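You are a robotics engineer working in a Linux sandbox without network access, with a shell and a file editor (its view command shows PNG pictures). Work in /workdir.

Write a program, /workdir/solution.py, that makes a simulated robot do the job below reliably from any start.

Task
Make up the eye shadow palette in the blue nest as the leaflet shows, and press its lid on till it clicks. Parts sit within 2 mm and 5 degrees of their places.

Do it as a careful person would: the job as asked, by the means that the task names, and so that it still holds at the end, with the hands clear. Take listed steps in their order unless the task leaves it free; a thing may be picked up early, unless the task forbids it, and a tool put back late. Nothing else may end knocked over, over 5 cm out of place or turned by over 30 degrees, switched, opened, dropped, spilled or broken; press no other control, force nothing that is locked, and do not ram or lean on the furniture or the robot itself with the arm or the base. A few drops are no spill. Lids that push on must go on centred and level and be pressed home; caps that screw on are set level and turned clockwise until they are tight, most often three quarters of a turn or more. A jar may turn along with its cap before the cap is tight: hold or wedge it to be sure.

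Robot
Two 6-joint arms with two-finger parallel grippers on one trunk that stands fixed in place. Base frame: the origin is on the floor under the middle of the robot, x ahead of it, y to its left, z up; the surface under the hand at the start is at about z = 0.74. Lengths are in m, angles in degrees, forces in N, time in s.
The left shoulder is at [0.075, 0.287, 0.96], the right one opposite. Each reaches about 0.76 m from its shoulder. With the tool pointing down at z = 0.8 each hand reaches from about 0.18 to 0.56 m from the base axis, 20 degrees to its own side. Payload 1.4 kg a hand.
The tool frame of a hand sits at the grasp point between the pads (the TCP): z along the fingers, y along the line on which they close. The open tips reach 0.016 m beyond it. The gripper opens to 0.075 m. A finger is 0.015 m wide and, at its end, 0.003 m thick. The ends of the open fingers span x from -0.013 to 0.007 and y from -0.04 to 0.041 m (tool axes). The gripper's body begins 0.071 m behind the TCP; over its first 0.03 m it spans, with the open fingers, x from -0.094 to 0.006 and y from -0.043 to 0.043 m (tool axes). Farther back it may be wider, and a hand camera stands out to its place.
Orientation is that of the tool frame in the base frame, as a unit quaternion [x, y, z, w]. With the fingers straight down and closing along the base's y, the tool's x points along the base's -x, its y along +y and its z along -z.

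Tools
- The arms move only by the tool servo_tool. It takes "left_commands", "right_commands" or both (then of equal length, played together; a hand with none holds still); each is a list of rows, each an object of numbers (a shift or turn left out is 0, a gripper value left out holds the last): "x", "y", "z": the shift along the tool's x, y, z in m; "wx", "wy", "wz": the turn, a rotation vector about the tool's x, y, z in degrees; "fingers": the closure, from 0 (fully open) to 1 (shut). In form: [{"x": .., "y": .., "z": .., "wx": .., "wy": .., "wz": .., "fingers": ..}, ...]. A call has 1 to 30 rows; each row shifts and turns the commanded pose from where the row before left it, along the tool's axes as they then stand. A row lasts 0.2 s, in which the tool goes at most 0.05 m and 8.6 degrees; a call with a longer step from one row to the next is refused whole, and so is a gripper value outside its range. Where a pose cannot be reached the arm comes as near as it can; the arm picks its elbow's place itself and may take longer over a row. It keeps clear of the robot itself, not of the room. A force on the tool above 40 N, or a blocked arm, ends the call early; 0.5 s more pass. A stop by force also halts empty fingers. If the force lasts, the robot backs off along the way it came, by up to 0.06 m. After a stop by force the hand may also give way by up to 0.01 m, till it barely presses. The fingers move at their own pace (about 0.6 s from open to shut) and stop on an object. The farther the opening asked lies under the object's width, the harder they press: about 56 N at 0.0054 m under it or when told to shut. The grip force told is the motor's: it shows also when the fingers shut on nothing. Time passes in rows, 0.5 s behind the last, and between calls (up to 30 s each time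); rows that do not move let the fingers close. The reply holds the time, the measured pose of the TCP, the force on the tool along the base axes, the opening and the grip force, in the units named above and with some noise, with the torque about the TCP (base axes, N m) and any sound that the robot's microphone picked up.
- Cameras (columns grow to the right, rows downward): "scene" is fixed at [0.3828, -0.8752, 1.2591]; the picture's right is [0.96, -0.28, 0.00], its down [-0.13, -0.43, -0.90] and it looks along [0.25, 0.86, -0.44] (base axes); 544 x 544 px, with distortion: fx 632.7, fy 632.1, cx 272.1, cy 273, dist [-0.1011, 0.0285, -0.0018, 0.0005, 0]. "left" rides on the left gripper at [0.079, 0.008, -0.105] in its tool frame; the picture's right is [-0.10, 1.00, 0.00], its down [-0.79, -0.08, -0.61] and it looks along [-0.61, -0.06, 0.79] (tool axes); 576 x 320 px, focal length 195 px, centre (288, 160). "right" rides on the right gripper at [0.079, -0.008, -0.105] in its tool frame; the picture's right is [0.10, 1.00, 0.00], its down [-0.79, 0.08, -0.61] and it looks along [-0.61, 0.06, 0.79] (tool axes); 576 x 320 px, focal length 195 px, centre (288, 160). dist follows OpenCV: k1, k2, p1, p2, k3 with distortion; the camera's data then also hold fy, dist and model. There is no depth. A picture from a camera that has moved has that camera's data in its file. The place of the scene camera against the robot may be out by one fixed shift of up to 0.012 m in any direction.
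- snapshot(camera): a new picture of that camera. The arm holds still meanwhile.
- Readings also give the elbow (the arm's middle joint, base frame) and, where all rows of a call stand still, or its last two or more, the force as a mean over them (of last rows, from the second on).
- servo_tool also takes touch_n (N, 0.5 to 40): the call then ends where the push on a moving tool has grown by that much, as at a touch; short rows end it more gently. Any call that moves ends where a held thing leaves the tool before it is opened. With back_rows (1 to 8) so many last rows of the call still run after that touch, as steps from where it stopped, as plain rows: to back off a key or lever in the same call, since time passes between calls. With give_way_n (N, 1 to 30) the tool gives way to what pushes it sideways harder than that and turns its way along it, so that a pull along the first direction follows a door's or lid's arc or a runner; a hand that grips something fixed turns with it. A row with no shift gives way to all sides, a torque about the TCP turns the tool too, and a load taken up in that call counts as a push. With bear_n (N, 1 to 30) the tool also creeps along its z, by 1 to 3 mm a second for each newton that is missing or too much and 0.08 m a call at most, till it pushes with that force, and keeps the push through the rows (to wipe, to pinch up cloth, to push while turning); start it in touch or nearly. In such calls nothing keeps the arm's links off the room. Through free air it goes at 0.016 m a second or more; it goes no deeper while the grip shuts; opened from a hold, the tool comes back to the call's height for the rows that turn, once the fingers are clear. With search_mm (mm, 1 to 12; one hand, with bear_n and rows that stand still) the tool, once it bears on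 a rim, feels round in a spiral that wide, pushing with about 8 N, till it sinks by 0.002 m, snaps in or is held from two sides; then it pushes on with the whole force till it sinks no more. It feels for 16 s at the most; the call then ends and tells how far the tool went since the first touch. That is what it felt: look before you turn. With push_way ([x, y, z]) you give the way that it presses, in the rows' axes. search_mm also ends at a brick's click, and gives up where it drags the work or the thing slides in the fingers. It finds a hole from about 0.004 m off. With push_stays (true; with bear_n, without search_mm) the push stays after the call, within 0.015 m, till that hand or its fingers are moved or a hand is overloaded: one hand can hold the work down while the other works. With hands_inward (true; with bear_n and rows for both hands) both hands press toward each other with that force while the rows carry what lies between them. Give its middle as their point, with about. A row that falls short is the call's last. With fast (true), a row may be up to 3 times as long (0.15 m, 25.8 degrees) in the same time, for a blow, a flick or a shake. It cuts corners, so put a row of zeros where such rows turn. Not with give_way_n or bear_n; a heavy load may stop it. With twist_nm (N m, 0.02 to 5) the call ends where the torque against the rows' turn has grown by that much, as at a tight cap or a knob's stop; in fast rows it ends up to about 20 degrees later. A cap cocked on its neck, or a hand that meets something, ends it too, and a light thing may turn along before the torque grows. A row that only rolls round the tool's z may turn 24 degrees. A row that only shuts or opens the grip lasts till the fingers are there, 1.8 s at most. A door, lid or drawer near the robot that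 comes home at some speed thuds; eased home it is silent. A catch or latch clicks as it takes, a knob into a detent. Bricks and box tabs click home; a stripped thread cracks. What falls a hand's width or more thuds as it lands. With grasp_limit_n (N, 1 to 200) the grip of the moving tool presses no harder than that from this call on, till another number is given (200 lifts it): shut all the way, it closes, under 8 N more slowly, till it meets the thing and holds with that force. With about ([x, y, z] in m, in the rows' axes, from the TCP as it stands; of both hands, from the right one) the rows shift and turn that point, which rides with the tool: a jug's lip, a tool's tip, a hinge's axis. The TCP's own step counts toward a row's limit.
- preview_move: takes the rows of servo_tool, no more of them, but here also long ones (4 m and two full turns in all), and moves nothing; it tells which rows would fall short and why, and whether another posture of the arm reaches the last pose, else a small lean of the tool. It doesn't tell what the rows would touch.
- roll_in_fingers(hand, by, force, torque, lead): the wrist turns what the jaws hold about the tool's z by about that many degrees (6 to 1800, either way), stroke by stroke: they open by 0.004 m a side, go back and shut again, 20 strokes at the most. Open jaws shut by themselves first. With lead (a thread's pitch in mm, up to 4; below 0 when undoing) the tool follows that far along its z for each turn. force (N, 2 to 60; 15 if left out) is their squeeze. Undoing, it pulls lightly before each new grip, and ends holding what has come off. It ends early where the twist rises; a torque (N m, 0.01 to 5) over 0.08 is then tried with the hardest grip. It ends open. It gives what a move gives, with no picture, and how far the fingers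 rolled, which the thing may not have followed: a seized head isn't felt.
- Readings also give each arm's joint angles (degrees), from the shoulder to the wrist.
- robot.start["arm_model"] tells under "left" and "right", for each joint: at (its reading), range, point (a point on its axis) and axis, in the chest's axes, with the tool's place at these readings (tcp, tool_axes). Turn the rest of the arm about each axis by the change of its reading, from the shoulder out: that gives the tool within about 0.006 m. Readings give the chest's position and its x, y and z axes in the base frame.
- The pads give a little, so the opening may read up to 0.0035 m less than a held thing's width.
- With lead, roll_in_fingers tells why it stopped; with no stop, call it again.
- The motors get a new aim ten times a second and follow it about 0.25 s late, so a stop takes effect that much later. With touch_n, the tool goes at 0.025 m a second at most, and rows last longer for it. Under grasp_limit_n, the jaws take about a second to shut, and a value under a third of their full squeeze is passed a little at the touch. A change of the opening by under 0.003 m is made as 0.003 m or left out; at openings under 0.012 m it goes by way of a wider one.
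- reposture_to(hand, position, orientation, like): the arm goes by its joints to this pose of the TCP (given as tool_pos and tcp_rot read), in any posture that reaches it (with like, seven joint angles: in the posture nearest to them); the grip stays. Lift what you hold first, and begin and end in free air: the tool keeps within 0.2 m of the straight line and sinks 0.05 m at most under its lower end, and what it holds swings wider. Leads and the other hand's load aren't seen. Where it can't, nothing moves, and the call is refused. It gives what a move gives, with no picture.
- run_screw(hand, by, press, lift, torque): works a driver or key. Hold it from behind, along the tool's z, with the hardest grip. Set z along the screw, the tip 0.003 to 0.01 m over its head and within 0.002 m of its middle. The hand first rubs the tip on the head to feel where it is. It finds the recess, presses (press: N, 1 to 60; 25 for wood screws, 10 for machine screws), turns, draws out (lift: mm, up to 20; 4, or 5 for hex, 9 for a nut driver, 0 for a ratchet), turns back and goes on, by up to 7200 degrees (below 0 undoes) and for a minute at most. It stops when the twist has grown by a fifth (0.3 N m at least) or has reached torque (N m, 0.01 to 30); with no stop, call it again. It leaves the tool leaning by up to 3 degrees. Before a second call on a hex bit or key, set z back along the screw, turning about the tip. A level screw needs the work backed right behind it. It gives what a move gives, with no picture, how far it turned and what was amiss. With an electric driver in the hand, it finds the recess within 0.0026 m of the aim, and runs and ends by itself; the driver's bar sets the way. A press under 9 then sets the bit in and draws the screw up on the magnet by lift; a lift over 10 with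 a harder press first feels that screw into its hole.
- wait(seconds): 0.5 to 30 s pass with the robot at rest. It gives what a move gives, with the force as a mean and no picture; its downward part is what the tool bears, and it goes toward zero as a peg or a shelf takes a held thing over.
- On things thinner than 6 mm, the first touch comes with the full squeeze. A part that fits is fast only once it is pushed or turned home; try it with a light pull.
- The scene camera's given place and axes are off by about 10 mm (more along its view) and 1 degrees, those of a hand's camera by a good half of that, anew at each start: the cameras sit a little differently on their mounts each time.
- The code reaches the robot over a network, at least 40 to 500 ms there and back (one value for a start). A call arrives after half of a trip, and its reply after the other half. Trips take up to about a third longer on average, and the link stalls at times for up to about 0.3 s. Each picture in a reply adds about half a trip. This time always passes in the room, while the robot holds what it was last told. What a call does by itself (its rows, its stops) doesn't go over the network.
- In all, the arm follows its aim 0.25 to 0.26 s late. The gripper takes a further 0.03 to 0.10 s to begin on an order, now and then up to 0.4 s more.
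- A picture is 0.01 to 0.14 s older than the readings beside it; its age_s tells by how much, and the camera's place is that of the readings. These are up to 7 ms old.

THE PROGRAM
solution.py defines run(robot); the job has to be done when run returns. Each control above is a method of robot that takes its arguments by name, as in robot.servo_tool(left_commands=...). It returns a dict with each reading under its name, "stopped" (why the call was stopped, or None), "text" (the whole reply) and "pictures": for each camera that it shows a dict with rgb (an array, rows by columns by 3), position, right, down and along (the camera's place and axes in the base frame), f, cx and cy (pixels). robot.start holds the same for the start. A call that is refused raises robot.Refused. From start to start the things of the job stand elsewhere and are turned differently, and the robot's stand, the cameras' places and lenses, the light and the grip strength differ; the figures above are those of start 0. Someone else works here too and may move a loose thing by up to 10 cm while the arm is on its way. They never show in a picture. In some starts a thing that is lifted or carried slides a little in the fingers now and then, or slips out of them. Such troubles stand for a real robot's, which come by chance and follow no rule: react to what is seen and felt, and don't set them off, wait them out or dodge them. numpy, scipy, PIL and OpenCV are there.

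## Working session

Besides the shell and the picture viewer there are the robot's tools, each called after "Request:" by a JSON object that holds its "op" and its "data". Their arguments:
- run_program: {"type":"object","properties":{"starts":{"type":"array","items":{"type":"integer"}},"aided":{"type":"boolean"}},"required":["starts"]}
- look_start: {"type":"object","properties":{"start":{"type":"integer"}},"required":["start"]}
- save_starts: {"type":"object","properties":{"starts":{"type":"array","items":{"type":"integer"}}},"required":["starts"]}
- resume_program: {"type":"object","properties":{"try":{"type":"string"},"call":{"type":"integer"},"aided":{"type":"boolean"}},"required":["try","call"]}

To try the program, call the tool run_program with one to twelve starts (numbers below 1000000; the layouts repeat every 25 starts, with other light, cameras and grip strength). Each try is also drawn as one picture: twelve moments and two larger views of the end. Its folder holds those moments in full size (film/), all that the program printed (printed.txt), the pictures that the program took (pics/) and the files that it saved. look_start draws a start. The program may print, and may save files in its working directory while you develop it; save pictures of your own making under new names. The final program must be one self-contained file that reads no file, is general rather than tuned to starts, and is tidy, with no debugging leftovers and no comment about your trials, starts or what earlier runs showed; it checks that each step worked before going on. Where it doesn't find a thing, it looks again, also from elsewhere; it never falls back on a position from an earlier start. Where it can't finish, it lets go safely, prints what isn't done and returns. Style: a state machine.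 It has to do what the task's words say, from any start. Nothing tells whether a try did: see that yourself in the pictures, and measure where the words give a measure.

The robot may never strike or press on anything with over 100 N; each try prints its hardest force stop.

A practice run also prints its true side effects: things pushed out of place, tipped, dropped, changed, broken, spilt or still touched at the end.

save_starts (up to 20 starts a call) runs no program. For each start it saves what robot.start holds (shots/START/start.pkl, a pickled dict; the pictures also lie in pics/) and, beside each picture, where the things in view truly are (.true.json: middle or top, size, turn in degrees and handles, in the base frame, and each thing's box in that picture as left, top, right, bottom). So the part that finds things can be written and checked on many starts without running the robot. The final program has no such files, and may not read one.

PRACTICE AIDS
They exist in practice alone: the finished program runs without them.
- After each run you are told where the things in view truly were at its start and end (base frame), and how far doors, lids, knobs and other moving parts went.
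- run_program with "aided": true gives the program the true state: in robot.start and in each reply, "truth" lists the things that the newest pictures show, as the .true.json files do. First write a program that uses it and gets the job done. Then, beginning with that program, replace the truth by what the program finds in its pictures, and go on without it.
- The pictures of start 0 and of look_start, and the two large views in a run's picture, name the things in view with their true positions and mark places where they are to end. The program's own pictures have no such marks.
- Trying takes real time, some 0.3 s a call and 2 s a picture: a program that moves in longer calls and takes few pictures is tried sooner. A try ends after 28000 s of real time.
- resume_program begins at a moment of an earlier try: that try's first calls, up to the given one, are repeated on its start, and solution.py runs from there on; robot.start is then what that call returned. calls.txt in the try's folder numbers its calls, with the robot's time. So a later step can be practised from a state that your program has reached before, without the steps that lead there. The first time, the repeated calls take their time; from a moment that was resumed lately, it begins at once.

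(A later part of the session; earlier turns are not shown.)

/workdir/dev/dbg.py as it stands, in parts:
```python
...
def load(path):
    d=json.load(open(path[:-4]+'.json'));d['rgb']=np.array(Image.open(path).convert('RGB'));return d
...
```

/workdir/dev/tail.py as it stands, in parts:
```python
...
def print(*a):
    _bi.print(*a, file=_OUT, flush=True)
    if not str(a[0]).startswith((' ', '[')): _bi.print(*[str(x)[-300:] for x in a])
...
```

```bash
cd /workdir && cat src/d_models.py src/e_world.py
```

```text
# ---------------------------------------------------------------- what the things look like
# Every thing's frame sits in the middle of its top, with x along its length and z up.
# A model gives the edges that show from a place of the eye in that frame.

BRIGHT = np.ones(3) / 3
BLUISH = np.array([-1.0, 0.0, 1.0])
SHADES = {"cream": (237, 221, 198), "pink": (229, 155, 169), "gold": (230, 172, 74),
          "brown": (149, 96, 69), "purple": (127, 88, 169), "green": (108, 172, 122)}
COLUMNS = {shade: 26.0 * (k - 2.5) for k, shade in enumerate(SHADES)}
POCKET_Y, STRIP_Y, WELL_Y, GROOVE_Y = 7.9, -38.7, 6.95, -15.65


def outline(corners, weights):
    """Edges round a polygon whose corners run anticlockwise; weights rise toward its inside."""
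    return [(corners[k - 1], corners[k], weights) for k in range(len(corners))]


def faces_eye(a, b, eye):
    return (b[1] - a[1]) * (eye[0] - a[0]) - (b[0] - a[0]) * (eye[1] - a[1]) > 0


def far_edges(corners, eye, weights):
    return [e for e in outline(corners, weights) if not faces_eye(e[0], e[1], eye)]


def near_edges(corners, eye, weights):
    return [e for e in outline(corners, weights) if faces_eye(e[0], e[1], eye)]


def nest_model(eye):
    edges = far_edges(rectangle(220, 110), eye, BLUISH / 30) + near_edges(rectangle(220, 110), eye, BRIGHT / 14)
    edges += near_edges(rectangle(220, 110, z=-14.5), eye, BLUISH / 20)
    edges += far_edges(rectangle(171.7, 57.7, y=POCKET_Y), eye, -BRIGHT / 14)
    edges += outline(rectangle(162.8, 21.45, y=STRIP_Y), np.array([0.6, 0.4, 0.0]) / 40)
    for shade, x in COLUMNS.items():
        step = np.array(SHADES[shade]) - 243.0
        edges += outline(rectangle(20.8, 15.85, x, STRIP_Y), 3.5 * step / (step @ step))
    return edges


def case_model(eye):
    edges = far_edges(rectangle(169.8, 55.7), eye, -BRIGHT / 25)
    if norm(eye) > 240:
        return edges + near_edges(rectangle(169.8, 55.7, z=-8.9), eye, -BRIGHT / 25) + far_edges(rectangle(164.2, 50.1), eye, -BRIGHT / 12)
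    return edges + outline(rectangle(164.2, 50.1), -BRIGHT / 12)


def insert_model(eye):
    edges = outline(rectangle(162.55, 48.65), BRIGHT / 25)
    for recess in [(22.4, 27.3, x, WELL_Y) for x in COLUMNS.values()] + [(92.1, 9.5, 0, GROOVE_Y)]:
        edges += far_edges(rectangle(*recess), eye, -BRIGHT / 20)
    return edges


def lid_model(eye):
    return outline(rectangle(170, 55.8), -BLUISH / 30) + outline(rectangle(163.1, 48.9), BLUISH / 30)


def pan_model(shade):
    brightness = np.mean(SHADES[shade])
    tint = np.array(SHADES[shade]) - brightness
    bleed = (brightness - 150) / 80
    top = rectangle(19.8 + bleed, 24.8 + bleed)
    weights = tint / norm(tint) * min(4.5 / norm(tint), 0.09)
    return lambda eye: far_edges(top, eye, weights) + near_edges(top - (0, 0, 0.35), eye, weights)


def applicator_model(eye):
    edges = []
    for x0, x1, width, weights in ((-29.1, 29.1, 7.0, -BRIGHT / 25), (30, 41.3, 7.6, -BLUISH / 25), (-41.3, -30, 7.6, -BLUISH / 25)):
        for a, b in (((x0, -width / 2), (x1, -width / 2)), ((x1, width / 2), (x0, width / 2))):
            z = -4.85 if faces_eye(a, b, eye) else -0.8
            edges.append(((*a, z), (*b, z), weights))
    for end in (1, -1):
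        z = -4.1 if end * eye[0] > 44.35 else -0.7
        edges.append(((end * 44.35, -end * 2.6, z), (end * 44.35, end * 2.6, z), -BLUISH / 25))
        edges.append(((end * 29.1, end * 3, -0.3), (end * 29.1, -end * 3, -0.3), -BLUISH / 25))
    return edges


def ramp(value, zero, one):
    return np.clip((value - zero) / (one - zero), 0, 1)


def warmth(rgb):
    return (rgb[..., 0] - rgb[..., 2]) / (rgb[..., 0] + rgb[..., 2] + 20)


def hue_chroma_level(rgb):
    x, y = rgb[..., 0] - (rgb[..., 1] + rgb[..., 2]) / 2, 0.866 * (rgb[..., 1] - rgb[..., 2])
    return np.degrees(np.arctan2(y, x)), np.log(np.hypot(x, y) + 1), np.log(np.abs(rgb.mean(-1)) + 1)


def likeness_to(shade):
    def likeness(rgb):
        hue, chroma, level = (a - b for a, b in zip(hue_chroma_level(rgb), hue_chroma_level(np.array(SHADES[shade], float))))
        return np.exp(-0.5 * ((wrap(hue) / (15 if shade == "cream" else 10)) ** 2 + (chroma / 0.35) ** 2 + (level / 0.45) ** 2))
    return likeness


class Kind:
    """A kind of thing: its looks, where it is laid out, where it belongs and how it is taken.

    likeness tells from 0 to 1 how much a colour is like the thing's; stand is the height of its top as it is
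    laid out; seat is its pose on its host, sink how deep it goes into the host, and bite how far the
    fingertips reach below its top.
    """

    def __init__(self, size, model, likeness, stand, host=None, seat=None, sink=0.0, bite=0.0, reversible=True):
        self.length, self.width, self.height = size
        self.model, self.likeness, self.stand = model, likeness, stand
        self.host, self.seat, self.sink, self.bite = host, seat, sink, bite
        self.turns = (0, 180) if reversible else (0,)
        self.corners = block(*size)
        self.small, self.thin = self.length < 30, self.height < 8


KINDS = {
    "nest": Kind((220, 110, 16), nest_model, lambda rgb: ramp(warmth(rgb), -0.15, -0.26), 756, reversible=False),
    "case": Kind((170, 56, 10), case_model, lambda rgb: ramp(rgb.mean(-1), 110, 60), 762, "nest", shift(0, POCKET_Y, 6), 4, 5.3),
    "insert": Kind((162.6, 48.6, 10), insert_model, lambda rgb: ramp(rgb.mean(-1), 165, 225), 762, "case", shift(z=4.2), 5.8, 5.3, False),
    **{shade: Kind((21, 26, 7), pan_model(shade), likeness_to(shade), 760, "insert", shift(x, WELL_Y, 3.5), 3.5, 4.0)
       for shade, x in COLUMNS.items()},
    "applicator": Kind((89, 7, 7), applicator_model, lambda rgb: ramp(rgb.mean(-1), 120, 70), 759.7, "insert", shift(0, GROOVE_Y, 3.5), 3.5, 4.8),
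    "lid": Kind((170, 56, 10.7), lid_model, lambda rgb: ramp(warmth(rgb), 0.06, 0.22), 762.7, "case", shift(z=10.7), 4.2, 5.5),
}
PARTS = list(KINDS)[1:]
TABLE, TRAY_FLOOR = 740.0, 744.0

# The hand: its camera, and the outline of a finger by which the camera's true place is found.
MOUNTS = {"left": shift(79.4, 7.9, -104.7) @ rz(95.61) @ rx(-37.74),
          "right": shift(79.4, -7.9, -104.7) @ rz(84.39) @ rx(-37.74)}
FINGER_BACK = np.array([(5.1, 2.66, 15.3), (5.3, 4.38, 5.0), (5.1, 6.65, -7.1), (5.6, 7.54, -13.15), (5.5, 14.29, -29.0), (5.6, 21.78, -47.0)])
FINGER_FACE = np.array([(3.0, 0.2, 15.1), (-6.3, 0.3, 15.3), (-10.95, 0.2, 9.1), (-18.0, 0.2, 1.25), (-32.0, 1.14, -14.15), (-44.0, 1.9, -27.65)])
TIP = shift(z=15.8)
WIDEST = 75.0


def fingers_model(opening):
    edges = []
    for side in (1, -1):
        back, face = (p * (1, side, 1) + (0, side * opening / 2, 0) for p in (FINGER_BACK, FINGER_FACE))
        edges += [(a, b, side * BRIGHT / 25) for a, b in zip(back, back[1:])]
        edges += [(a, b, -side * BRIGHT / 25) for a, b in zip(face, face[1:])]
    return lambda eye: edges


def gripper_shapes(opening):
    """Convex pieces of the fingers and the gripper's body, in the tool's frame."""
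    tip = [(5, 0, 16), (5, 2.7, 16), (-6.5, 0, 16), (5.5, 7.6, -13), (5, 0, -13), (-31, 0, -13)]
    root = [(5.5, 7.6, -13), (5, 0, -13), (-31, 0, -13), (5.5, 23, -49), (5.5, 27, -62), (5, 0, -62), (-70, 2, -58)]
    shapes = [np.array(piece) * (1, side, 1) + (0, side * opening / 2, 0) for side in (1, -1) for piece in (tip, root)]
    return shapes + [block(100, opening + 56, 40, x=-44, z=-68)]

# ---------------------------------------------------------------- where everything is

JOINT_ERROR = spread(1.5, 1.5, 2.0, 2.5, 2.5, 3.5)
POSTURE_ERROR = spread(1.3, 1.3, 1.3, 0.3, 0.3, 0.3)
SLACK = spread(0.25, 0.25, 0.25, 0.08, 0.08, 0.08)


def along_ray(T, sigma):
    """A spread, in the frame T of a thing before the camera, along the line of sight."""
    ray = np.r_[T[:3, :3].T @ T[:3, 3] / norm(T[:3, 3]), 0, 0, 0]
    return sigma ** 2 * np.outer(ray, ray)


def evidence(kind, found):
    """What a fit tells, allowing for a small thing's outline being a poor guide to its distance and tilt."""
    if kind.small:
        doubt = along_ray(found.T, 4 * (norm(found.T[:3, 3]) / 140) ** 2) + spread(0.2, 0.2, 0.2, 6, 6, 1)
    else:
        doubt = along_ray(found.T, 0.4) + spread(0.1, 0.1, 0.1, 0.05, 0.05, 0.05)
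    soften = np.linalg.inv(np.eye(6) + found.information @ doubt)
    return soften @ found.information, soften @ found.pull


class World:
    """A Kalman filter over the errors of the arms' readings and the poses of the things.

    An arm has an offset in each joint, and a further error of its tool that changes with its posture.
    A thing that lies in the nest is kept in the nest's frame, any other in the base frame.
    """

    def __init__(self):
        keys = [(side, what) for side in SIDE for what in ("joints", "tool")] + list(KINDS)
        self.slot = {key: slice(6 * k, 6 * k + 6) for k, key in enumerate(keys)}
        self.cov = np.zeros((6 * len(keys),) * 2)
        self.errors = {key: np.zeros(6) for key in keys[:4]}
        self.poses, self.nested = {}, set()
        for side in SIDE:
            self.loosen((side, "joints"), JOINT_ERROR)
            self.loosen((side, "tool"), POSTURE_ERROR)

    def tool(self, side, q):
        return forward(side, q + self.errors[side, "joints"]) @ from_vector(self.errors[side, "tool"])

    def joints(self, side, tool):
        """The readings at which the tool truly has this pose."""
        return joints_for(side, tool @ inv(from_vector(self.errors[side, "tool"]))) - self.errors[side, "joints"]

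    def knows(self, name):
        return name in self.poses and (name not in self.nested or "nest" in self.poses)

    def pose(self, name):
        return self.poses["nest"] @ self.poses[name] if name in self.nested else self.poses[name]

    def seat(self, name):
        return self.pose(KINDS[name].host) @ KINDS[name].seat

    def spread_of(self, name):
        return self.cov[self.slot[name], self.slot[name]]

    def loosen(self, key, cov, keep=1.0):
        slot = self.slot[key]
        self.cov[slot] *= keep
        self.cov[:, slot] *= keep
        self.cov[slot, slot] += cov

    def put(self, name, T, cov, nested=False):
        self.forget(name)
        self.loosen(name, cov)
        self.poses[name] = inv(self.poses["nest"]) @ T if nested else T
        if nested:
            self.nested.add(name)

    def forget(self, name):
        self.loosen(name, 0, keep=0)
        self.poses.pop(name, None)
        self.nested.discard(name)

    def arm_moved(self, side, degrees):
        keep = np.exp(-degrees / 60)
        self.errors[side, "tool"] *= keep
        self.loosen((side, "tool"), (1 - keep ** 2) * POSTURE_ERROR + min(degrees, 1) * SLACK, keep)

    def sensitivity(self, side, q, name):
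        """How the thing's pose, as that hand sees it, changes with the filter's state."""
        H = np.zeros((6, len(self.cov)))
        H[:, self.slot[name]] = np.eye(6)
        if name in self.nested:
            H[:, self.slot["nest"]] = transfer(self.poses[name])
        by_tool = -transfer(inv(self.tool(side, q)) @ self.pose(name))
        H[:, self.slot[side, "tool"]] = by_tool
        H[:, self.slot[side, "joints"]] = by_tool @ jacobian(side, q + self.errors[side, "joints"])
        return H

    def update(self, H, information, pull):
        gain = self.cov @ H.T @ np.linalg.inv(np.eye(6) + information @ H @ self.cov @ H.T)
        change = gain @ pull
        self.cov -= gain @ information @ H @ self.cov
        self.cov = (self.cov + self.cov.T) / 2
        for key in self.errors:
            self.errors[key] += change[self.slot[key]]
        for name in self.poses:
            self.poses[name] = self.poses[name] @ from_vector(change[self.slot[name]])

    def lay_level(self, name, z, sigma):
        """Takes it as known that the thing lies level with its top at z (in the frame it is kept in)."""
        T = self.poses[name]
        H = np.zeros((6, len(self.cov)))
        H[:, self.slot[name]] = np.eye(6)
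        information = np.diag([0, 0, sigma ** -2, 100, 100, 0])
        self.update(H, information, information @ gap(T, flat(T[0, 3], T[1, 3], z, yaw_of(T))))
```

```bash
cd /workdir && cat src/f_arm.py src/g_find.py
```

```text
# ---------------------------------------------------------------- moving an arm

SIDESTEP = np.array([0.3, 0, 0, 0, 0.6, 0.6])
RUN_UP, OVERTRAVEL = 16.0, 9.0
TRAVEL_HEIGHT = 797.0


class Stuck(Exception):
    """The job cannot go on."""


class Arm:
    """Moves one hand to true poses, and takes its pictures."""

    def __init__(self, robot, world, side):
        self.robot, self.world, self.side = robot, world, side
        self.mount, self.balance = MOUNTS[side], np.ones(3)
        self.q = self.reply = self.opening = self.load = None
        self.calibrated = self.clicked = False
        self.read(robot.start)
        self.anchor()

    @property
    def tool(self):
        return self.world.tool(self.side, self.q)

    @property
    def camera(self):
        return self.tool @ self.mount

    def lowest_tip(self, tool):
        return carry(tool @ TIP, rectangle(11.5, self.opening + 3, x=-0.7))[:, 2].min()

    def note(self, T):
        q = joints_for(self.side, T)
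        if self.q is not None:
            self.world.arm_moved(self.side, norm(q - self.q))
        self.q = q

    def read(self, reply):
        turn = Rotation.from_quat(reply[self.side + "_tcp_rot"]).as_matrix()
        self.note(pose(1000 * np.array(reply[self.side + "_tool_pos"]), turn))
        self.reply, self.opening = reply, 1000 * reply[self.side + "_gripper_width"]
        self.clicked |= bool(re.search(r"heard:.*(snap|click)", reply.get("text", "")))

    def anchor(self):
        """Takes the commanded pose to be where the arm stands."""
        self.command, self.lag, self.descents = self.q, np.zeros(6), 0

    def send(self, rows, **options):
        """Plays rows; tells whether all of them ran."""
        for k in range(0, len(rows), 30):
            self.read(self.robot.servo_tool(**{self.side + "_commands": rows[k:k + 30]}, **options))
            if self.reply["stopped"]:
                self.anchor()
                return False
        return True

    def rows_to(self, q, step):
        """The rows that take the commanded pose to these joint angles, plus the arm's lag."""
        command = np.clip(np.clip(q, JOINT_LOW, JOINT_HIGH) + self.lag, JOINT_LOW - 1, JOINT_HIGH + 1)
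        move = gap(forward(self.side, self.command), forward(self.side, command))
        count = int(np.ceil(max(norm(move[:3]) / step, norm(move[3:]) / 7.5, 1)))
        poses = [forward(self.side, c) for c in np.linspace(self.command, command, count + 1)]
        self.command = command
        steps = (gap(A, B) * (0.001, 0.001, 0.001, 1, 1, 1) for A, B in zip(poses, poses[1:]))
        return [dict(zip(("x", "y", "z", "wx", "wy", "wz"), row.tolist())) for row in steps]

    def follow(self, path, step=30.0, opening=None):
        """Goes through joint angles, at so many mm a row, and comes to rest."""
        rows = [row for q, size in zip(path, np.broadcast_to(step, len(path))) for row in self.rows_to(q, size)]
        if opening is not None:
            rows[0]["fingers"] = 1 - min(opening / WIDEST, 1)
        return self.send(rows + [{}, {}])

    def joints(self, target):
        return self.world.joints(self.side, target)

    def go(self, *targets, step=8.0, opening=None):
        """Short, straight moves."""
        return self.follow([self.joints(T) for T in targets], step, opening)

    def lower(self, target):
        """Comes down to a pose in free air with every joint turning the same way each time, and learns the lag."""
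        goal = np.clip(self.joints(target), JOINT_LOW, JOINT_HIGH)
        if self.follow([self.joints(shift(z=RUN_UP) @ target) + SIDESTEP, self.joints(shift(z=6) @ target), goal], (8, 4, 3)):
            self.descents += 1
            self.lag = self.lag + max(0.9 / self.descents, 0.4) * np.clip(goal - self.q, -2, 2)

    def land(self, contact, overtravel=OVERTRAVEL):
        """Comes down in the same way onto something, and bears on it lightly."""
        above, near, beyond = (self.joints(shift(z=z) @ contact) for z in (RUN_UP, 4, -overtravel))
        return self.follow([above + SIDESTEP, near, beyond], (8, 4, 2.5))

    def press_till_click(self):
        """Presses along the fingers, harder until there is a click, and draws back."""
        for force in (14, 22, 30, 30):
            if self.clicked or not self.send([{}] * 14, bear_n=force):
                break
        pressed = self.tool[2, 3]
        for _ in range(5):
            if self.tool[2, 3] < pressed + 20:
                self.send([{"z": -0.005}] * 6 + [{}, {}])
        self.anchor()

    def travel(self, target, step=30.0, opening=None):
        """Goes up to a safe height, across, and down to the target."""
        def raised(T):
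            return shift(z=max(0.0, TRAVEL_HEIGHT - (T @ TIP)[2, 3])) @ T

        move, self.descents = gap(self.tool, target), 0
        if norm((target - self.tool)[:2, 3]) < 15 and norm(move[3:]) < 8:
            return self.go(target, step=15, opening=opening)
        up, over, end = (np.clip(self.joints(T), JOINT_LOW, JOINT_HIGH) for T in (raised(self.tool), raised(target), target))
        path = [up, up] if norm(up - self.q) > 0.3 else []
        path += sweep(self.side, up, over) + ([over, end] if norm(end - over) > 0.3 else [])
        return self.follow(path, step, opening)

    def set_fingers(self, opening):
        return self.send([{"fingers": 1 - min(opening / WIDEST, 1)}, {}])

    def grips(self, span):
        """Whether the shut fingers are held apart by something of about this width."""
        self.read(self.robot.wait(seconds=0.5))
        return span - 3 < self.opening < span + 3 and self.reply[self.side + "_grasp_force"] > 4

    def look(self):
        picture = self.robot.snapshot(camera=self.side)["pictures"][self.side]
        axes = Rotation.from_matrix(np.array([picture["right"], picture["down"], picture["along"]]).T).as_matrix()
        self.note(pose(1000 * np.array(picture["position"]), axes) @ inv(MOUNTS[self.side]))
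        view = View(picture, self.balance)
        view.hidden = view.cover([carry(inv(self.mount), shape) for shape in gripper_shapes(self.opening)])
        return view

    def calibrate(self, view):
        """Finds the camera's place from the fingers' outline and its colour cast from the table."""
        guess = inv(MOUNTS[self.side])
        found = fit(view, fingers_model(self.opening), guess, moved_spread(spread(4, 4, 7, 0.4, 0.4, 0.4), guess), 0 * view.hidden)
        if not found.good(0.8, 60):
            return False
        self.mount = inv(found.T)
        colours, shown = from_above(view, self.camera, TABLE, view.hidden)
        plain = colours[shown & (np.abs(warmth(colours)) < 0.15)]
        table = np.median(plain[plain.sum(1) >= np.median(plain.sum(1))], axis=0)
        self.balance, self.calibrated = self.balance * 195 / table, True
        return True

# ---------------------------------------------------------------- finding things on the table

CELL = 2.0
AREA_X, AREA_Y = np.arange(170, 700, CELL), np.arange(-540, 560, CELL)


def from_above(view, camera, z, mask):
    """The picture laid out on the level z over the working area, and which cells it shows."""
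    points = carry(inv(camera), np.stack(np.broadcast_arrays(AREA_X[:, None], AREA_Y[None, :], z), -1))
    uv = view.project(points)
    near = (points[..., 2] > 40) & (np.linalg.norm(points, axis=-1) < max(2.0 * (camera[2, 3] - z), 300))
    return view.colours(uv), view.shows(uv, mask) & near


def stencil(name, yaw):
    """Weights that sum a likeness over the thing's shape, less that over its surroundings."""
    kind = KINDS[name]
    length = 58 if name == "applicator" else kind.length
    reach = int(np.hypot(length, kind.width) / 2 / CELL) + 6
    x, y = CELL * np.mgrid[-reach:reach + 1, -reach:reach + 1]
    c, s = np.cos(np.radians(yaw)), np.sin(np.radians(yaw))
    beyond = np.maximum(np.abs(c * x + s * y) - length / 2, np.abs(c * y - s * x) - kind.width / 2)
    if name == "lid":
        inside, outside = np.abs(beyond + 2) < 4, (beyond < -9) | ((beyond > 5) & (beyond < 10))
    else:
        rim = 4 if name == "case" else 0
        inside, outside = (beyond <= 0) * (1 + rim * (beyond > -7)), (beyond > 2) & (beyond < 9)
    return (inside / inside.sum() - outside / outside.sum()).astype(np.float32)


def candidates(view, camera, name, mask, count=3):
    """Scores and poses (base frame) of the places that look like the thing, the likeliest first."""
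    kind = KINDS[name]
    colours, shown = from_above(view, camera, kind.stand, mask)
    likeness = (kind.likeness(colours) * shown).astype(np.float32)
    yaws = np.arange(0, 180, 10.0 if kind.small else 5.0)
    scores = np.array([cv2.filter2D(likeness, -1, stencil(name, yaw), borderType=cv2.BORDER_CONSTANT) for yaw in yaws])
    best, places = scores.max(0), []
    while len(places) < count and best.max() > 0.1:
        i, j = np.unravel_index(best.argmax(), best.shape)
        places.append((float(best[i, j]), flat(AREA_X[i], AREA_Y[j], kind.stand, yaws[scores[:, i, j].argmax()])))
        best[max(i - 15, 0):i + 16, max(j - 15, 0):j + 16] = 0
    return places


def colour_at(view, T, points):
    return np.median(view.colours(view.project(carry(T, points))[None])[0], axis=0)


def has_colours(view, T, name):
    """Whether a pan or the applicator shows its own colours at this pose."""
    if name in SHADES:
        colour = colour_at(view, T, np.vstack([rectangle(12, 15), rectangle(5, 6)]))
        return max(SHADES, key=lambda shade: likeness_to(shade)(colour)) == name and likeness_to(name)(colour) > 0.02
    if name == "applicator":
        tips = [colour_at(view, T, rectangle(6, 2, x, z=-1)) for x in (-36, 36)]
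        return all(0.07 < warmth(tip) < 0.3 and tip.mean() > 120 for tip in tips)
    return True


def in_frame(view, T, name):
    corners = carry(T, KINDS[name].corners[:4])
    return bool(view.shows(view.project(corners), 0 * view.hidden, -4).all())


def confirm(view, camera, name, mask, place):
    """The guesses and fits by which the picture shows the whole thing near this place."""
    kind = KINDS[name]
    for turn in (0, 90) if kind.small else (0,) if len(kind.turns) > 1 else (0, 180):
        guess = inv(camera) @ place @ rz(turn)
        cov = spread(2, 2, 1, 3, 3, 8) if kind.small else spread(7, 3, 1, 3, 3, 3)
        found = fit(view, kind.model, guess, cov + along_ray(guess, 8 if kind.small else 12), mask)
        if found.good(0.82 if kind.small or name == "insert" else 0.72, 22 if kind.small else 30):
            whole = len(Trace(view, kind.model, found.T, 0 * mask).uv)
            if found.count > 0.5 * whole and in_frame(view, found.T, name) and has_colours(view, found.T, name):
                yield guess, found
```

```bash
cd /workdir && cat src/h_plan.py src/i_sight.py
```

```text
# ---------------------------------------------------------------- choosing grips and viewpoints


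def strain(arm, tool):
    """A cost for working at this tool pose: nothing with room in all joints, endless if out of reach."""
    room = min(leeway(arm.joints(shift(z=up) @ tool)) for up in (0, 25))
    return np.inf if room < 4 else max(0.0, 18 - room) ** 2 / 10


class Grip:
    """A way to hold a part: the tool's pose in the part's frame, and what speaks against it.

    The tool leans about the line on which the fingers close and cants across it. A long part is
    held somewhat back from its middle, so that the hand's camera sees both of its ends.
    """

    def __init__(self, kind, heading, lean, cant, back):
        self.span = kind.width if heading % 180 == 0 else kind.length
        self.cant = cant
        self.key = heading, lean, cant, back  # DEV
        depth = max(kind.bite, 3.2 + self.span / 2 * abs(np.sin(np.radians(cant)))) - 5.5 * abs(np.sin(np.radians(lean)))
        self.tool = rz(heading) @ shift(-back, 0, -depth) @ DOWN @ rx(cant) @ ry(-lean) @ inv(TIP)
        self.cost = lean ** 2 / 50 + abs(cant) * 2 + cant ** 2 / 4 + (3 if heading % 180 else 0) + max(back - 14, 0) / 3


@functools.lru_cache(None)
def grips_for(name):
    kind = KINDS[name]
    headings = (0, 90, 180, 270) if kind.small else (0, 180)
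    steepest = 18 if name == "lid" else 6 if kind.length > 100 else 0
    backs = (14, 22, 30) if kind.length > 100 else (0,)
    grips = itertools.product(headings, (0, -8, 8, 16, 22, 28, 34), range(-steepest, steepest + 1, 2), backs)
    return sorted((Grip(kind, *grip) for grip in grips), key=lambda grip: grip.cost)


Plan = collections.namedtuple("Plan", "cost arm grip goal")
NO_PLAN = Plan(np.inf, None, None, None)


def holds(arms, name, T):
    """The ways in which the part can be held at the pose T, the cheapest first."""
    plans = (Plan(grip.cost + strain(arm, T @ grip.tool), arm, grip, T) for arm in arms for grip in grips_for(name))
    return sorted((plan for plan in plans if plan.cost < np.inf), key=lambda plan: plan.cost)


def best_carry(picks, goals):
    """The cheapest of the picks whose grip also reaches one of the goals."""
    best = NO_PLAN
    for pick, goal in itertools.product(picks, goals):
        if pick.cost >= best.cost:
            break
        cost = pick.cost + strain(pick.arm, goal @ pick.grip.tool)
        if cost < best.cost:
            best = pick._replace(cost=cost, goal=goal)
    return best


def best_detour(picks, placings, spots):
    """The cheapest way to carry a part by way of one of the spots, where it is taken anew."""
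    best = NO_PLAN
    for spot in spots:
        first, second = best_carry(picks, [spot]), best_carry(placings, [spot])
        if first.cost + second.cost < best.cost:
            best = first._replace(cost=first.cost + second.cost)
    return best


def vantage(arm, points, nearest):
    """A tool pose from which the hand's camera has the points in the picture, clear of the fingers."""
    best, heading = (np.inf, None), yaw_of(arm.tool @ DOWN)
    for distance, turn, lean in itertools.product(nearest * np.array([1, 1.25, 1.55]), range(-180, 180, 20), (0, -12, 12, 24)):
        tool = rz(heading + turn) @ DOWN @ ry(-lean)
        tool[:3, 3] = points.mean(0) - carry(tool @ arm.mount, distance * np.array([0, -0.37, 0.93]))
        if tool[0, 3] < 230 or max(abs(tool[1, 3]), abs((tool @ arm.mount)[1, 3])) > 440 or (tool @ TIP)[2, 3] < TRAVEL_HEIGHT:
            continue
        x, y, z = carry(inv(tool @ arm.mount), points).T
        outside = np.maximum(np.abs(y / z + 0.45) - 0.32, 0) + np.maximum(np.abs(x / z) - 1.3, 0)
        cost = strain(arm, tool) + 25 * outside.sum() + 12 * distance / nearest + turn ** 2 / 3000 + lean ** 2 / 100
        if cost < best[0]:
            best = (cost, tool)
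    return best

# ---------------------------------------------------------------- keeping track of things by sight

IN_GRIP = spread(2.5, 0.3, 0.2, 0.7, 1.0, 1.0)
AFTER_SLIP = spread(3, 0.5, 4, 3, 9, 2)


class Load:
    """A part in the fingers, with its pose T in the tool's frame."""

    def __init__(self, name, T):
        self.name, self.kind = name, KINDS[name]
        self.T = self.prior = T

    def refresh(self, view, mount):
        """Refines the pose from the hand's picture; tells whether the part shows in the fingers."""
        upright = rz(90 * (abs(self.T[1, 0]) > 0.7))
        for doubt in (IN_GRIP if self.kind.thin else IN_GRIP + spread(0, 0.5, 1, 3, 1, 0), AFTER_SLIP):
            guess, cov = inv(mount) @ self.prior, moved_spread(doubt, upright)
            found = fit(view, self.kind.model, guess, 2 * cov + spread(*[0.5] * 6))
            TRACE(view, "held", self.name, guess, found)
            if found.good(0.45 if self.kind.small else 0.6, 7):
                information, pull = evidence(self.kind, found)
                self.T = self.prior @ from_vector(np.linalg.solve(np.linalg.inv(cov) + information, pull))
                if doubt is AFTER_SLIP or not self.kind.thin:
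                    self.prior = self.T
                return True
        return False

    def move_along_ray(self, tool, mount, drop):
        """Shifts the pose along the camera's line of sight, by as much as lowers it by drop."""
        ray = self.T[:3, 3] - mount[:3, 3]
        self.T = self.prior = shift(*ray * drop / -(tool[2, :3] @ ray)) @ self.T


class Sight:
    """Feeds the hands' pictures into the world's filter."""

    def __init__(self, world):
        self.world, self.levelled = world, set()

    def mask_for(self, arm, view, name):
        """What hides the thing from this hand, or could be taken for it."""
        world, eye = self.world, inv(arm.camera)
        top = world.pose(name)[2, 3] if world.knows(name) else np.inf
        higher = [other for other in PARTS[:-1] if world.knows(other) and world.pose(other)[2, 3] > top + 2]
        shapes = [carry(eye @ world.pose(other), KINDS[other].corners) for other in higher]
        if name in SHADES and not world.knows(name) and world.knows("nest"):
            shapes.append(carry(eye @ world.pose("nest"), rectangle(32, 27, COLUMNS[name], STRIP_Y)))
        if arm.load and arm.load.name != "lid":
            shapes.append(carry(inv(arm.mount) @ arm.load.T, arm.load.kind.corners))
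        return view.cover([shape for shape in shapes if shape[:, 2].min() > 10], 1)

    def track(self, arm, view, name):
        """Refines a known thing's pose from the picture; tells whether it showed there."""
        world, kind = self.world, KINDS[name]
        guess = inv(arm.camera) @ world.pose(name)
        if guess[2, 3] < 30 or norm(guess[:3, 3]) > 380:
            return False
        H = world.sensitivity(arm.side, arm.q, name)
        cov = 2 * H @ world.cov @ H.T + spread(0.7, 0.7, 0.7, 0.4, 0.4, 0.5)
        found = fit(view, kind.model, guess, cov, self.mask_for(arm, view, name))
        TRACE(view, name, name, guess, found)
        if not found.good(0.55 if kind.small else 0.65, 10 if kind.length < 100 else 30):
            return False
        world.update(H, *evidence(kind, found))
        self.settle(name)
        return True

    def settle(self, name):
        """Once a thing's height is well known, pins it to the stand or the floor that it evidently lies on."""
        world, kind = self.world, KINDS[name]
        T = world.pose(name)
        if name in self.levelled or name in world.nested or world.spread_of(name)[2, 2] > 2.6 ** 2 or tilt_of(T) > 5:
            return
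        for z, sigma in ((kind.stand, 0.2), (TABLE + 1.5 + kind.height, 1.5)):
            if abs(T[2, 3] - z) < 4.5:
                world.lay_level(name, z, sigma)
                self.levelled.add(name)
                return

    def felt_floor(self, arm, name):
        """Takes it as known that the fingertips rest on the floor beside the thing."""
        world, kind = self.world, KINDS[name]
        above = world.pose(name)[2, 3] - arm.lowest_tip(arm.tool)
        error = min((kind.stand - TRAY_FLOOR - above, kind.height - above), key=abs)
        print("  felt", round(above, 1), round(error, 1))  # DEV
        information = np.diag([0, 0, 0.15 ** -2, 0, 0, 0])
        world.update(world.sensitivity(arm.side, arm.q, name), information, information @ (0, 0, error, 0, 0, 0))

    def lose(self, name):
        self.world.forget(name)
        self.levelled.discard(name)

    def discover(self, arm, view, name):
        """Looks for an unknown thing all over the picture; gives the places that deserve a closer look."""
        world, mask = self.world, self.mask_for(arm, view, name)
        if name in SHADES and not world.knows("nest"):
            return []
        places = candidates(view, arm.camera, name, mask)
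        sightings = [sighting for _, place in places for sighting in confirm(view, arm.camera, name, mask, place)]
        if not sightings:
            return [place for score, place in places if score > max(0.15, 0.5 * places[0][0])]
        guess, found = max(sightings, key=lambda sighting: sighting[1].share)
        doubt = spread(50, 50, 0.1, 0.05, 0.05, 30) if name == "nest" else spread(50, 50, 7, 4, 4, 30)
        world.put(name, arm.camera @ guess, doubt)
        world.update(world.sensitivity(arm.side, arm.q, name), *evidence(KINDS[name], found))
        TRACE(view, name, name, guess, found)
        return []

    def observe(self, arm, names=KINDS):
        """Takes a picture and refines the known things in it; gives the picture and the things that showed."""
        view = arm.look()
        seen = {arm.load.name} if arm.load and arm.load.refresh(view, arm.mount) else set()
        return view, seen | {name for name in names if self.world.knows(name) and self.track(arm, view, name)}
```

```bash
cd /workdir && cat src/j_job.py
```

```text
# ---------------------------------------------------------------- the job

PINCH = 4.6
DETOUR_COST = 14.0
LOOKOUTS = [(x, y) for x in (300, 430, 560) for y in (-360, -180, 0, 180, 360)]
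ON_RIB = (13, 0, 0)
NUDGED = spread(0.5, 0.5, 0, 0, 0, 0.3)


class Job:
    """The state machine. Each state does one step, checks it and returns the next state."""

    def __init__(self, robot):
        self.robot, self.world = robot, World()
        self.sight = Sight(self.world)
        self.arms = {side: Arm(robot, self.world, side) for side in SIDE}
        self.done, self.tries = [], collections.Counter()
        self.whereabouts = {name: (430, 0) if name == "nest" else (520, 320 if kind.length > 100 else -320) for name, kind in KINDS.items()}
        self.part = self.wanted = self.plan = self.arm = None
        self.direct, self.turn, self.lead, self.landings, self.rise = True, 0, np.zeros(3), 0, 0.0

    def count_try(self, what, limit):
        self.tries[self.part, what] += 1
        if self.tries[self.part, what] > limit:
            raise Stuck(f"too many tries to {what} the {self.part}")

    def take_over(self, arm):
        """Parks the other hand, so that this one has the table to itself."""
        for other in self.arms.values():
            park = flat(270, SIDE[other.side] * 380, 950, 0) @ DOWN
            if other is not arm and norm((other.tool - park)[:3, 3]) > 60:
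                other.travel(park, step=45)
        self.arm = arm

    def look_at(self, points, nearest):
        """Moves the loaded hand, or else the better placed one, to see the points; tells whether it could."""
        arms = [arm for arm in self.arms.values() if arm.load] or self.arms.values()
        options = [(*vantage(arm, points, nearest), arm) for arm in arms]
        cost, tool, arm = min(options, key=lambda o: o[0] + 8 * (o[2] is not self.arm) - SIDE[o[2].side] * points[:, 1].mean() / 15)
        if tool is not None:
            self.take_over(arm)
            arm.travel(tool, opening=None if arm.load else WIDEST)
        return tool is not None and (arm.calibrated or arm.calibrate(arm.look()))

    def missing(self, name):
        """Gives up what is known of a thing's place, and goes on to look for it."""
        if self.world.knows(name):
            self.whereabouts[name] = self.world.pose(name)[:2, 3]
        self.sight.lose(name)
        self.wanted = name
        return self.search

    def dropped(self):
        arm = self.arm
        print(f"The {self.part} left the fingers.")
        self.whereabouts[self.part], arm.load = arm.tool[:2, 3], None
        arm.set_fingers(WIDEST)
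        return self.choose

    def over_seat(self, height, aside=(0, 0, 0)):
        """The tool pose that holds the part's foot this high over the rim of its seat."""
        x, y, yaw = self.lead + aside
        seat = levelled(self.world.seat(self.part)) @ flat(x, y, KINDS[self.part].sink + height, yaw)
        return seat @ rz(self.turn) @ inv(self.arm.load.T)

    def correct_aim(self, aside=(0, 0, 0)):
        """Learns from where the held part has come down."""
        off = self.off_seat()
        self.landings += 1
        miss = np.array([off[0, 3], off[1, 3], yaw_of(off)]) - aside
        self.lead = np.clip(self.lead - max(1 / (self.landings + 0.3), 0.35) * miss, -5, 5)

    def off_seat(self):
        """The held part's pose in the frame of its seat."""
        return inv(self.world.seat(self.part)) @ self.arm.tool @ self.arm.load.T @ rz(-self.turn)

    def watch(self):
        """Looks at the held part and the nest; gives the state that deals with it if either is gone."""
        seen = self.sight.observe(self.arm, ["nest"] + self.done)[1]
        if self.part not in seen and not self.arm.grips(self.plan.grip.span):
            return self.dropped()
        return None if "nest" in seen else self.missing("nest")

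    # ------------------------------------------------------------ states

    def choose(self):
        """Picks the next part, and the hand and grip that carry it to its seat or to a place for a new grip."""
        world = self.world
        self.part = part = next((name for name in PARTS if name not in self.done), None)
        if part is None:
            return self.press
        for name in ("nest", part):
            if not world.knows(name):
                return self.missing(name)
        self.count_try("reach", 10)
        arms = self.arms.values()
        seats = [levelled(world.seat(part)) @ rz(turn) for turn in KINDS[part].turns]
        picks = holds(arms, part, levelled(world.pose(part)))
        self.plan, self.direct = best_carry([pick for pick in picks if abs(pick.grip.cant) <= 6], seats), True
        if self.plan.cost > DETOUR_COST:
            placings = sorted((plan for seat in seats for plan in holds(arms, part, seat)), key=lambda plan: plan.cost)
            detour = best_detour(picks, placings, self.free_spots())
            if detour.cost + DETOUR_COST < self.plan.cost:
                self.plan, self.direct = detour, False
        if self.plan is NO_PLAN:
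            return self.missing(part)
        print("  plan", self.plan.arm.side, round(self.plan.cost), self.direct, self.plan.grip.key)  # DEV
        return self.approach

    def free_spots(self):
        """Poses on the bare table at which the part can be put down."""
        world, kind = self.world, KINDS[self.part]
        nest = inv(world.pose("nest"))
        spots = []
        for x, y in itertools.product((240, 280), (-300, -220, -140, 0, 140, 220, 300)):
            beside_nest = norm(np.maximum(np.abs(carry(nest, (x, y, TABLE))[:2]) - (110, 55), 0))
            if beside_nest > kind.length / 2 + 45:
                spots += [flat(x, y, TABLE + kind.height, yaw) for yaw in range(0, 360, 30)]
        return spots

    def search(self):
        """Looks for the wanted thing from one place after another, and closer at what is like it."""
        name, world, sight = self.wanted, self.world, self.sight
        self.count_try("find what is needed for", 12)
        start, kind, tried = self.whereabouts[name], KINDS[name], []
        for x, y in [start] + sorted(LOOKOUTS, key=lambda spot: norm(np.subtract(spot, start)))[1:]:
            if not self.look_at(rectangle(200, 200, x, y, 760), 290):
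                continue
            for place in self.take_stock(name)[:2]:
                if world.knows(name) or any(norm((place - other)[:2, 3]) < 15 for other in tried):
                    continue
                tried.append(place)
                if self.look_at(carry(place, rectangle(kind.length + 40, kind.width + 40)), 170):
                    self.take_stock(name)
            if world.knows(name):
                return self.bring if self.arm.load else self.choose
        raise Stuck(f"the {name} is nowhere to be seen")

    def take_stock(self, wanted):
        """Enters the unknown things that the hand now sees; gives the places that look like the wanted one."""
        view, _ = self.sight.observe(self.arm)
        held = self.arm.load and self.arm.load.name
        unknown = [name for name in KINDS if name not in self.world.poses and name != held]
        return {name: self.sight.discover(self.arm, view, name) for name in unknown}[wanted]

    def at_part(self, height):
        return shift(z=height) @ levelled(self.world.pose(self.part)) @ self.plan.grip.tool

    def approach(self):
        """Lowers the open fingers round the part, by sight."""
        part, arm = self.part, self.plan.arm
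        self.take_over(arm)
        if not arm.calibrated and not self.look_at(carry(self.world.pose(part), KINDS[part].corners), 250):
            return self.missing(part)
        arm.travel(self.at_part(42), opening=min(self.plan.grip.span + 10, WIDEST))
        for height in (20, 12):
            if part not in self.sight.observe(arm)[1]:
                return self.missing(part)
            arm.lower(self.at_part(height))
        self.rise = 0.5
        return self.feel if KINDS[part].thin and part not in self.world.nested else self.centre

    def feel(self):
        """Lowers the fingertips onto the floor beside a thin part, to know how deep they will grip it."""
        part, arm = self.part, self.arm
        if part not in self.sight.observe(arm)[1]:
            return self.missing(part)
        on_stand = self.world.pose(part)[2, 3] > KINDS[part].stand - 5
        arm.land(self.at_part(0), OVERTRAVEL + (11 if on_stand else 3))
        self.sight.felt_floor(arm, part)
        return self.centre

    def centre(self):
        """Corrects the open fingers' place until they stand evenly round the part, at the right depth."""
        arm = self.arm
        for patience in np.arange(1, 2.5, 0.2):
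            arm.lower(self.at_part(self.rise))
            if self.part not in self.sight.observe(arm)[1]:
                return self.missing(self.part)
            target = self.at_part(self.rise) @ TIP
            error, too_high = gap(target, arm.tool @ TIP), (arm.tool @ TIP - target)[2, 3]
            print("  off", error, round(too_high, 1))  # DEV
            if abs(error[0]) < 2.5 * patience and abs(error[1]) < 1.5 * patience and abs(too_high) < patience:
                return self.grasp
        arm.go(self.at_part(30))
        return self.choose

    def grasp(self):
        """Shuts the fingers, checks the grip's width and depth, and lifts the part straight up."""
        arm, part, span = self.arm, self.part, self.plan.grip.span
        self.count_try("grip", 12)
        before = arm.tool  # DEV
        arm.set_fingers(span - PINCH)
        print("  width", round(arm.opening, 1), arm.reply[arm.side + "_grasp_force"], "moved", (arm.tool - before)[:3, 3])  # DEV
        if not arm.grips(span):
            arm.set_fingers(span + 10)
            arm.go(shift(z=30) @ arm.tool)
            return self.missing(part)
        arm.go(shift(z=-OVERTRAVEL) @ arm.tool, step=3)
        too_high = (arm.tool @ TIP - self.at_part(0) @ TIP)[2, 3]
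        print("  rise", round(too_high, 1))  # DEV
        if abs(too_high) > (1.3 if KINDS[part].thin else 2.0):
            arm.go(arm.tool)
            arm.set_fingers(span + 10)
            self.rise = np.clip(self.rise - 0.5 * too_high, -1.5, 2)
            return self.centre
        lying = inv(arm.tool) @ self.world.pose(part)
        lying[1, 3] = 0
        self.sight.lose(part)
        arm.load = Load(part, lying)
        arm.go(shift(z=16) @ arm.tool, shift(z=34) @ arm.tool)
        if part not in self.sight.observe(arm, [])[1] and not arm.grips(span):
            return self.dropped()
        print("  in hand", gap(lying, arm.load.T))  # DEV
        return self.bring if self.direct else self.put_aside

    def put_aside(self):
        """Sets the part down on the table, to be taken anew."""
        arm, kind = self.arm, KINDS[self.part]
        spot = min(self.free_spots(), key=lambda T: strain(arm, T @ inv(arm.load.T)) + norm((T - self.plan.goal)[:3]) / 10)
        arm.travel(shift(z=30) @ spot @ inv(arm.load.T), step=22)
        if self.part not in self.sight.observe(arm)[1] and not arm.grips(self.plan.grip.span):
            return self.dropped()
        tool = spot @ inv(arm.load.T)
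        arm.land(shift(z=max(TABLE - arm.lowest_tip(tool), 0)) @ tool)
        self.world.put(self.part, spot @ shift(*gap(spot, arm.tool @ arm.load.T)[:2]), spread(3, 3, 1, 1, 1, 3))
        self.let_go(12)
        return self.choose

    def let_go(self, wider):
        arm = self.arm
        arm.set_fingers(arm.opening + wider)
        arm.load = None
        arm.go(shift(z=14) @ arm.tool, shift(z=35) @ arm.tool)

    def bring(self):
        """Carries the part over its seat."""
        arm, kind = self.arm, KINDS[self.part]
        costs = {turn: strain(arm, self.world.seat(self.part) @ rz(turn) @ inv(arm.load.T)) for turn in kind.turns}
        self.turn, self.lead, self.landings = min(costs, key=costs.get), np.zeros(3), 0
        if costs[self.turn] == np.inf and leeway(arm.joints(self.over_seat(0))) < 1:
            return self.put_aside
        arm.travel(self.over_seat(30), step=22)
        trouble = self.watch()
        if trouble:
            return trouble
        arm.lower(self.over_seat(10, ON_RIB if kind.small else (0, 0, 0)))
        return self.watch() or (self.gauge if kind.small else self.insert)

    def gauge(self):
        """Rests a pan on the rib beside its well, which tells exactly how far down it is held."""
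        arm, kind = self.arm, KINDS[self.part]
        arm.land(self.over_seat(0, ON_RIB), 7)
        trouble = self.watch()
        if trouble:
            return trouble
        print("  gauge", to_vector(self.off_seat()), arm.reply[arm.side + "_force"])  # DEV
        arm.load.move_along_ray(arm.tool, arm.mount, self.off_seat()[2, 3] - kind.sink)
        self.correct_aim(ON_RIB)
        return self.insert

    def insert(self):
        """Lowers the part into its seat; if it stays on the rim, corrects the aim for another try."""
        arm, kind = self.arm, KINDS[self.part]
        self.count_try("seat", 20)
        arm.land(self.over_seat(0), kind.sink + 3.5)
        self.world.loosen("nest", NUDGED)
        trouble = self.watch()
        if trouble:
            return trouble
        off = self.off_seat()
        print("  down ", to_vector(off), carry(off, kind.corners[:4])[:, 2], arm.reply[arm.side + "_force"], self.lead)  # DEV
        stop = max(0, kind.sink - kind.height + (arm.tool @ arm.load.T)[2, 3] - arm.lowest_tip(arm.tool))
        if carry(off, kind.corners[:4])[:, 2].max() < (kind.sink + stop) / 2 + 0.3:
            return self.release
        self.correct_aim()
        return self.insert

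    def release(self):
        """Lets go of the seated part and looks at how it lies."""
        world, part = self.world, self.part
        self.let_go(4)
        world.put(part, world.seat(part), spread(1, 1, 1.5, 3, 3, 2), nested=True)
        self.sight.observe(self.arm)
        print("  lies ", gap(world.seat(part), world.pose(part)))  # DEV
        if not KINDS[part].thin:
            world.lay_level(part, (inv(world.pose("nest")) @ world.seat(part))[2, 3], 0.1)
        self.done.append(part)
        return self.choose

    def press(self):
        """Presses on the middle of the lid with shut fingers until it clicks."""
        world = self.world
        self.count_try("press", 4)
        tools = (rz(heading) @ DOWN @ ry(-lean) @ inv(TIP) for heading in range(0, 360, 30) for lean in (0, 8, 16))
        options = [(arm, tool) for tool in tools for arm in self.arms.values()]
        top = levelled(world.pose("lid"))
        arm, tool = min(options, key=lambda o: strain(o[0], top @ o[1]) + tilt_of(o[1] @ DOWN) ** 2 / 20 + 3 * (o[0] is not self.arm))
        self.take_over(arm)
        arm.travel(shift(z=25) @ top @ tool, opening=15)
        self.sight.observe(arm)
        top = levelled(world.pose("lid"))
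        arm.land(top @ tool)
        print("  before", gap(top, arm.tool @ TIP @ DOWN), arm.reply[arm.side + "_force"])  # DEV
        arm.press_till_click()
        self.sight.observe(arm)
        print("  lies ", gap(world.seat("lid"), world.pose("lid")))  # DEV
        return self.finish if any(arm.clicked for arm in self.arms.values()) else self.press

    def finish(self):
        """Takes both hands out of the way."""
        self.take_over(None)


def run(robot):
    job = Job(robot)
    state = job.choose
    try:
        while state:
            state = state()
    except Stuck as reason:
        print("Not done:", reason)
```

```bash
cd /workdir && ls dev runs | head -100; ls shots/8 shots/8/pics; cat dev/v.py; cat dev/dbg.py; nproc
```

```text
dev:
__pycache__
ba.py
build.sh
crop.py
d_models_G.py.txt
dbg.py
ed.py
err1.py
err2.py
f2.py
finger_ba.py
finger_ba2.py
geo_ba.py
i_job_v0.txt
kin0.py
lib0.py
m1.py
m2.py
m3.py
m4.py
mont.py
nest1.py
p1.py
p2.py
p3.py
reach1.py
reach2.py
s1.py
s2.py
t10.py
t2.py
t3.py
t4.py
t5.py
t6.py
t7.py
t8.py
t9.py
t_find.py
tail.py
v.py
vis0.py
x1.py
x2.py
x3.py

runs:
002_start4
004_start0
005_start0
006_start0
006_start2
006_start4
007_start4
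008_start17
008_start3
008_start9
009_start1
009_start2
010_start2
011_start2
011_start3
012_start3
013_start3
014_start3
014_start7
015_start3
016_start3
017_start3
018_start3
019_start3
020_start3
021_start1
021_start3
022_start3
023_start3
024_start1
025_start1
026_start2
026_start5
026_start6
026_start7
026_start8
026_start9
shots/8:
pics
start.pkl

shots/8/pics:
000_left.json
000_left.png
000_left.true.json
000_right.json
000_right.png
000_right.true.json
000_scene.json
000_scene.png
000_scene.true.json
# v.py run pics(comma/range) [scale] [box] [cols] [gamma] : overlay of logged fits
from dbg import *
def getlog(run): return pickle.load(open(glob.glob(f'/workdir/runs/{run}*/log.pkl')[0],'rb'))
def mkview(e):
    v=View(dict(rgb=e['rgb'],f=194.7,cx=288,cy=160));v.hidden=e['hidden'];return v
if __name__=='__main__':
    L=getlog(sys.argv[1]);ks=[]
    for p in sys.argv[2].split(','):
        a=list(map(int,p.split('-')));ks+=list(range(a[0],a[-1]+1))
    sc=int(sys.argv[3]) if len(sys.argv)>3 else 1
    box=tuple(map(int,sys.argv[4].split(','))) if len(sys.argv)>4 and sys.argv[4]!='-' else None
    ims=[]
    for k in ks:
        e=L[k];v=mkview(e);print(k,e['state'],e['side'],' '.join(f'{f[0]}:{f[4]:.2f}/{f[5]}' for f in e['fits'] if f[5] or f[0]=='held'))
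        items=[(KINDS[f[1]].model,f[3],None) for f in e['fits'] if f[5] and not os.environ.get('RAW')]
        im=draw(v,items,sc,box,float(sys.argv[6]) if len(sys.argv)>6 else .8).copy();cv2.putText(im,str(k),(4,16),0,.6,(255,0,255),2);ims.append(im)
    sheet(ims,int(sys.argv[5]) if len(sys.argv)>5 else 3)
import sys,os,pickle,json,glob,time
import numpy as np, cv2
from PIL import Image
np.set_printoptions(precision=2,suppress=True,linewidth=170)
for _f in sorted(glob.glob('/workdir/src/*.py')): exec(compile(open(_f).read(),_f,'exec'),globals())
def load(path):
    d=json.load(open(path[:-4]+'.json'));d['rgb']=np.array(Image.open(path).convert('RGB'));return d
def campose(d):
    R=np.array([d['right'],d['down'],d['along']]).T;u,_,v=np.linalg.svd(R);return pose(np.array(d['position'])*1e3,u@v)
def draw(view,items,sc=3,box=None,gamma=.7):
    "items: (model,T,mask)"
    im=cv2.resize((255*np.clip(view.rgb/255,0,1)**gamma).astype('u1'),None,fx=sc,fy=sc,interpolation=cv2.INTER_CUBIC)
    for model,T,mask in items:
        tr=Trace(view,model,T,view.hidden if mask is None else mask)
        if not len(tr.uv): continue
        o,h=tr.nearest(1.5)
        for p,a,b in zip(tr.uv,o,h):
            cv2.circle(im,tuple(int(round(v*16)) for v in (p+.5)*sc-.5),16,(0,255,0) if abs(a)<.8 and b>.5 else (255,0,0),-1,cv2.LINE_AA,4)
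    if box is not None: x,y,w,h=box;im=im[y*sc:(y+h)*sc,x*sc:(x+w)*sc]
    return im
def sheet(ims,cols,out='/tmp/a.png'):
    w=max(i.shape[1] for i in ims);h=max(i.shape[0] for i in ims);W=np.zeros((h*((len(ims)+cols-1)//cols),w*cols,3),'u1')
    for k,i in enumerate(ims): W[(k//cols)*h:(k//cols)*h+i.shape[0],(k%cols)*w:(k%cols)*w+i.shape[1]]=i
    Image.fromarray(W).save(out)
def TRACE(*a): pass
2
```

View /workdir/start0/pics/000_scene.png

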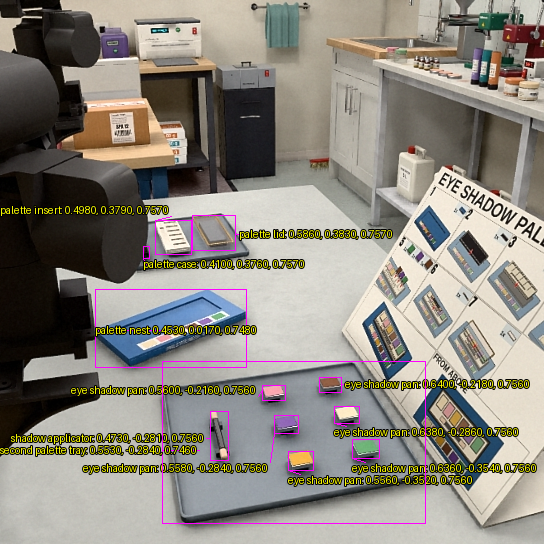

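```bash
cd /workdir && cat dev/reach2.py; python - <<'E'
import json,glob,numpy as np
for s in range(25):
    T={}
    for f in glob.glob(f'shots/{s}/pics/*.true.json'):
        d=json.load(open(f))
        d=d if isinstance(d,list) else d.get('things',d)
        for t in d: T.setdefault((t['name'],tuple(np.round(t.get('middle',t.get('top')),3))),t)
    o=[]
    for (n,m),t in T.items():
        if 'tray' in n or 'nest' in n: o.append(f"{n[-10:]} {m[0]*1e3:.0f},{m[1]*1e3:.0f} {t.get('turn',t.get('turn_deg'))} {np.round(np.array(t['size'])*1e3)[:2] if s==0 else ''}")
    print(s,' | '.join(sorted(o)))
E
```

```text
from reach1 import *
class A:
    def __init__(s,side): s.side=side
    def joints(s,T): return joints_for(s.side,T)
arms=[A('left'),A('right')]
spots=[flat(x,y,750,yaw) for x,y in ((280,230),(280,-230),(260,100),(260,-100)) for yaw in range(0,360,20)]
for s in range(25):
    o,pans=things(s);N=o['nest'];line=f'{s:2d} nest {N[0,3]:.0f} {N[1,3]:.0f} {yaw_of(N):.0f}:'
    P={'nest':N}
    for k,name in enumerate(PARTS):
        K=KINDS[name];P[name]=P[K.host]@K.seat
        T=pans[k%len(pans)] if K.small else o.get(name)
        if T is None: line+=' ?';continue
        t0=time.time();picks=holds(arms,name,T);goals=[P[name]@rz(t) for t in K.turns]
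        d=best_carry(picks,goals);line+=f' {name[:3]} {d.cost:.0f}'
        if d.cost>25:
            pl=sorted(sum((holds(arms,name,g) for g in goals),[]),key=lambda p:p.cost)
            e=best_detour(picks,pl,spots);line+=f'/{e.cost:.0f}'
            if name=='lid': line+=f'(cant {d.grip and d.grip.cant} {e.grip and e.grip.cant} {time.time()-t0:.1f}s)'
    print(line)Traceback (most recent call last):
  File "<stdin>", line 7, in <module>
    return _wrapfunc(a, 'round', decimals=decimals, out=out)
    return _wrapit(obj, method, *args, **kwds)
    result = getattr(arr, method)(*args, **kwds)
TypeError: unsupported operand type(s) for *: 'NoneType' and 'float'
```

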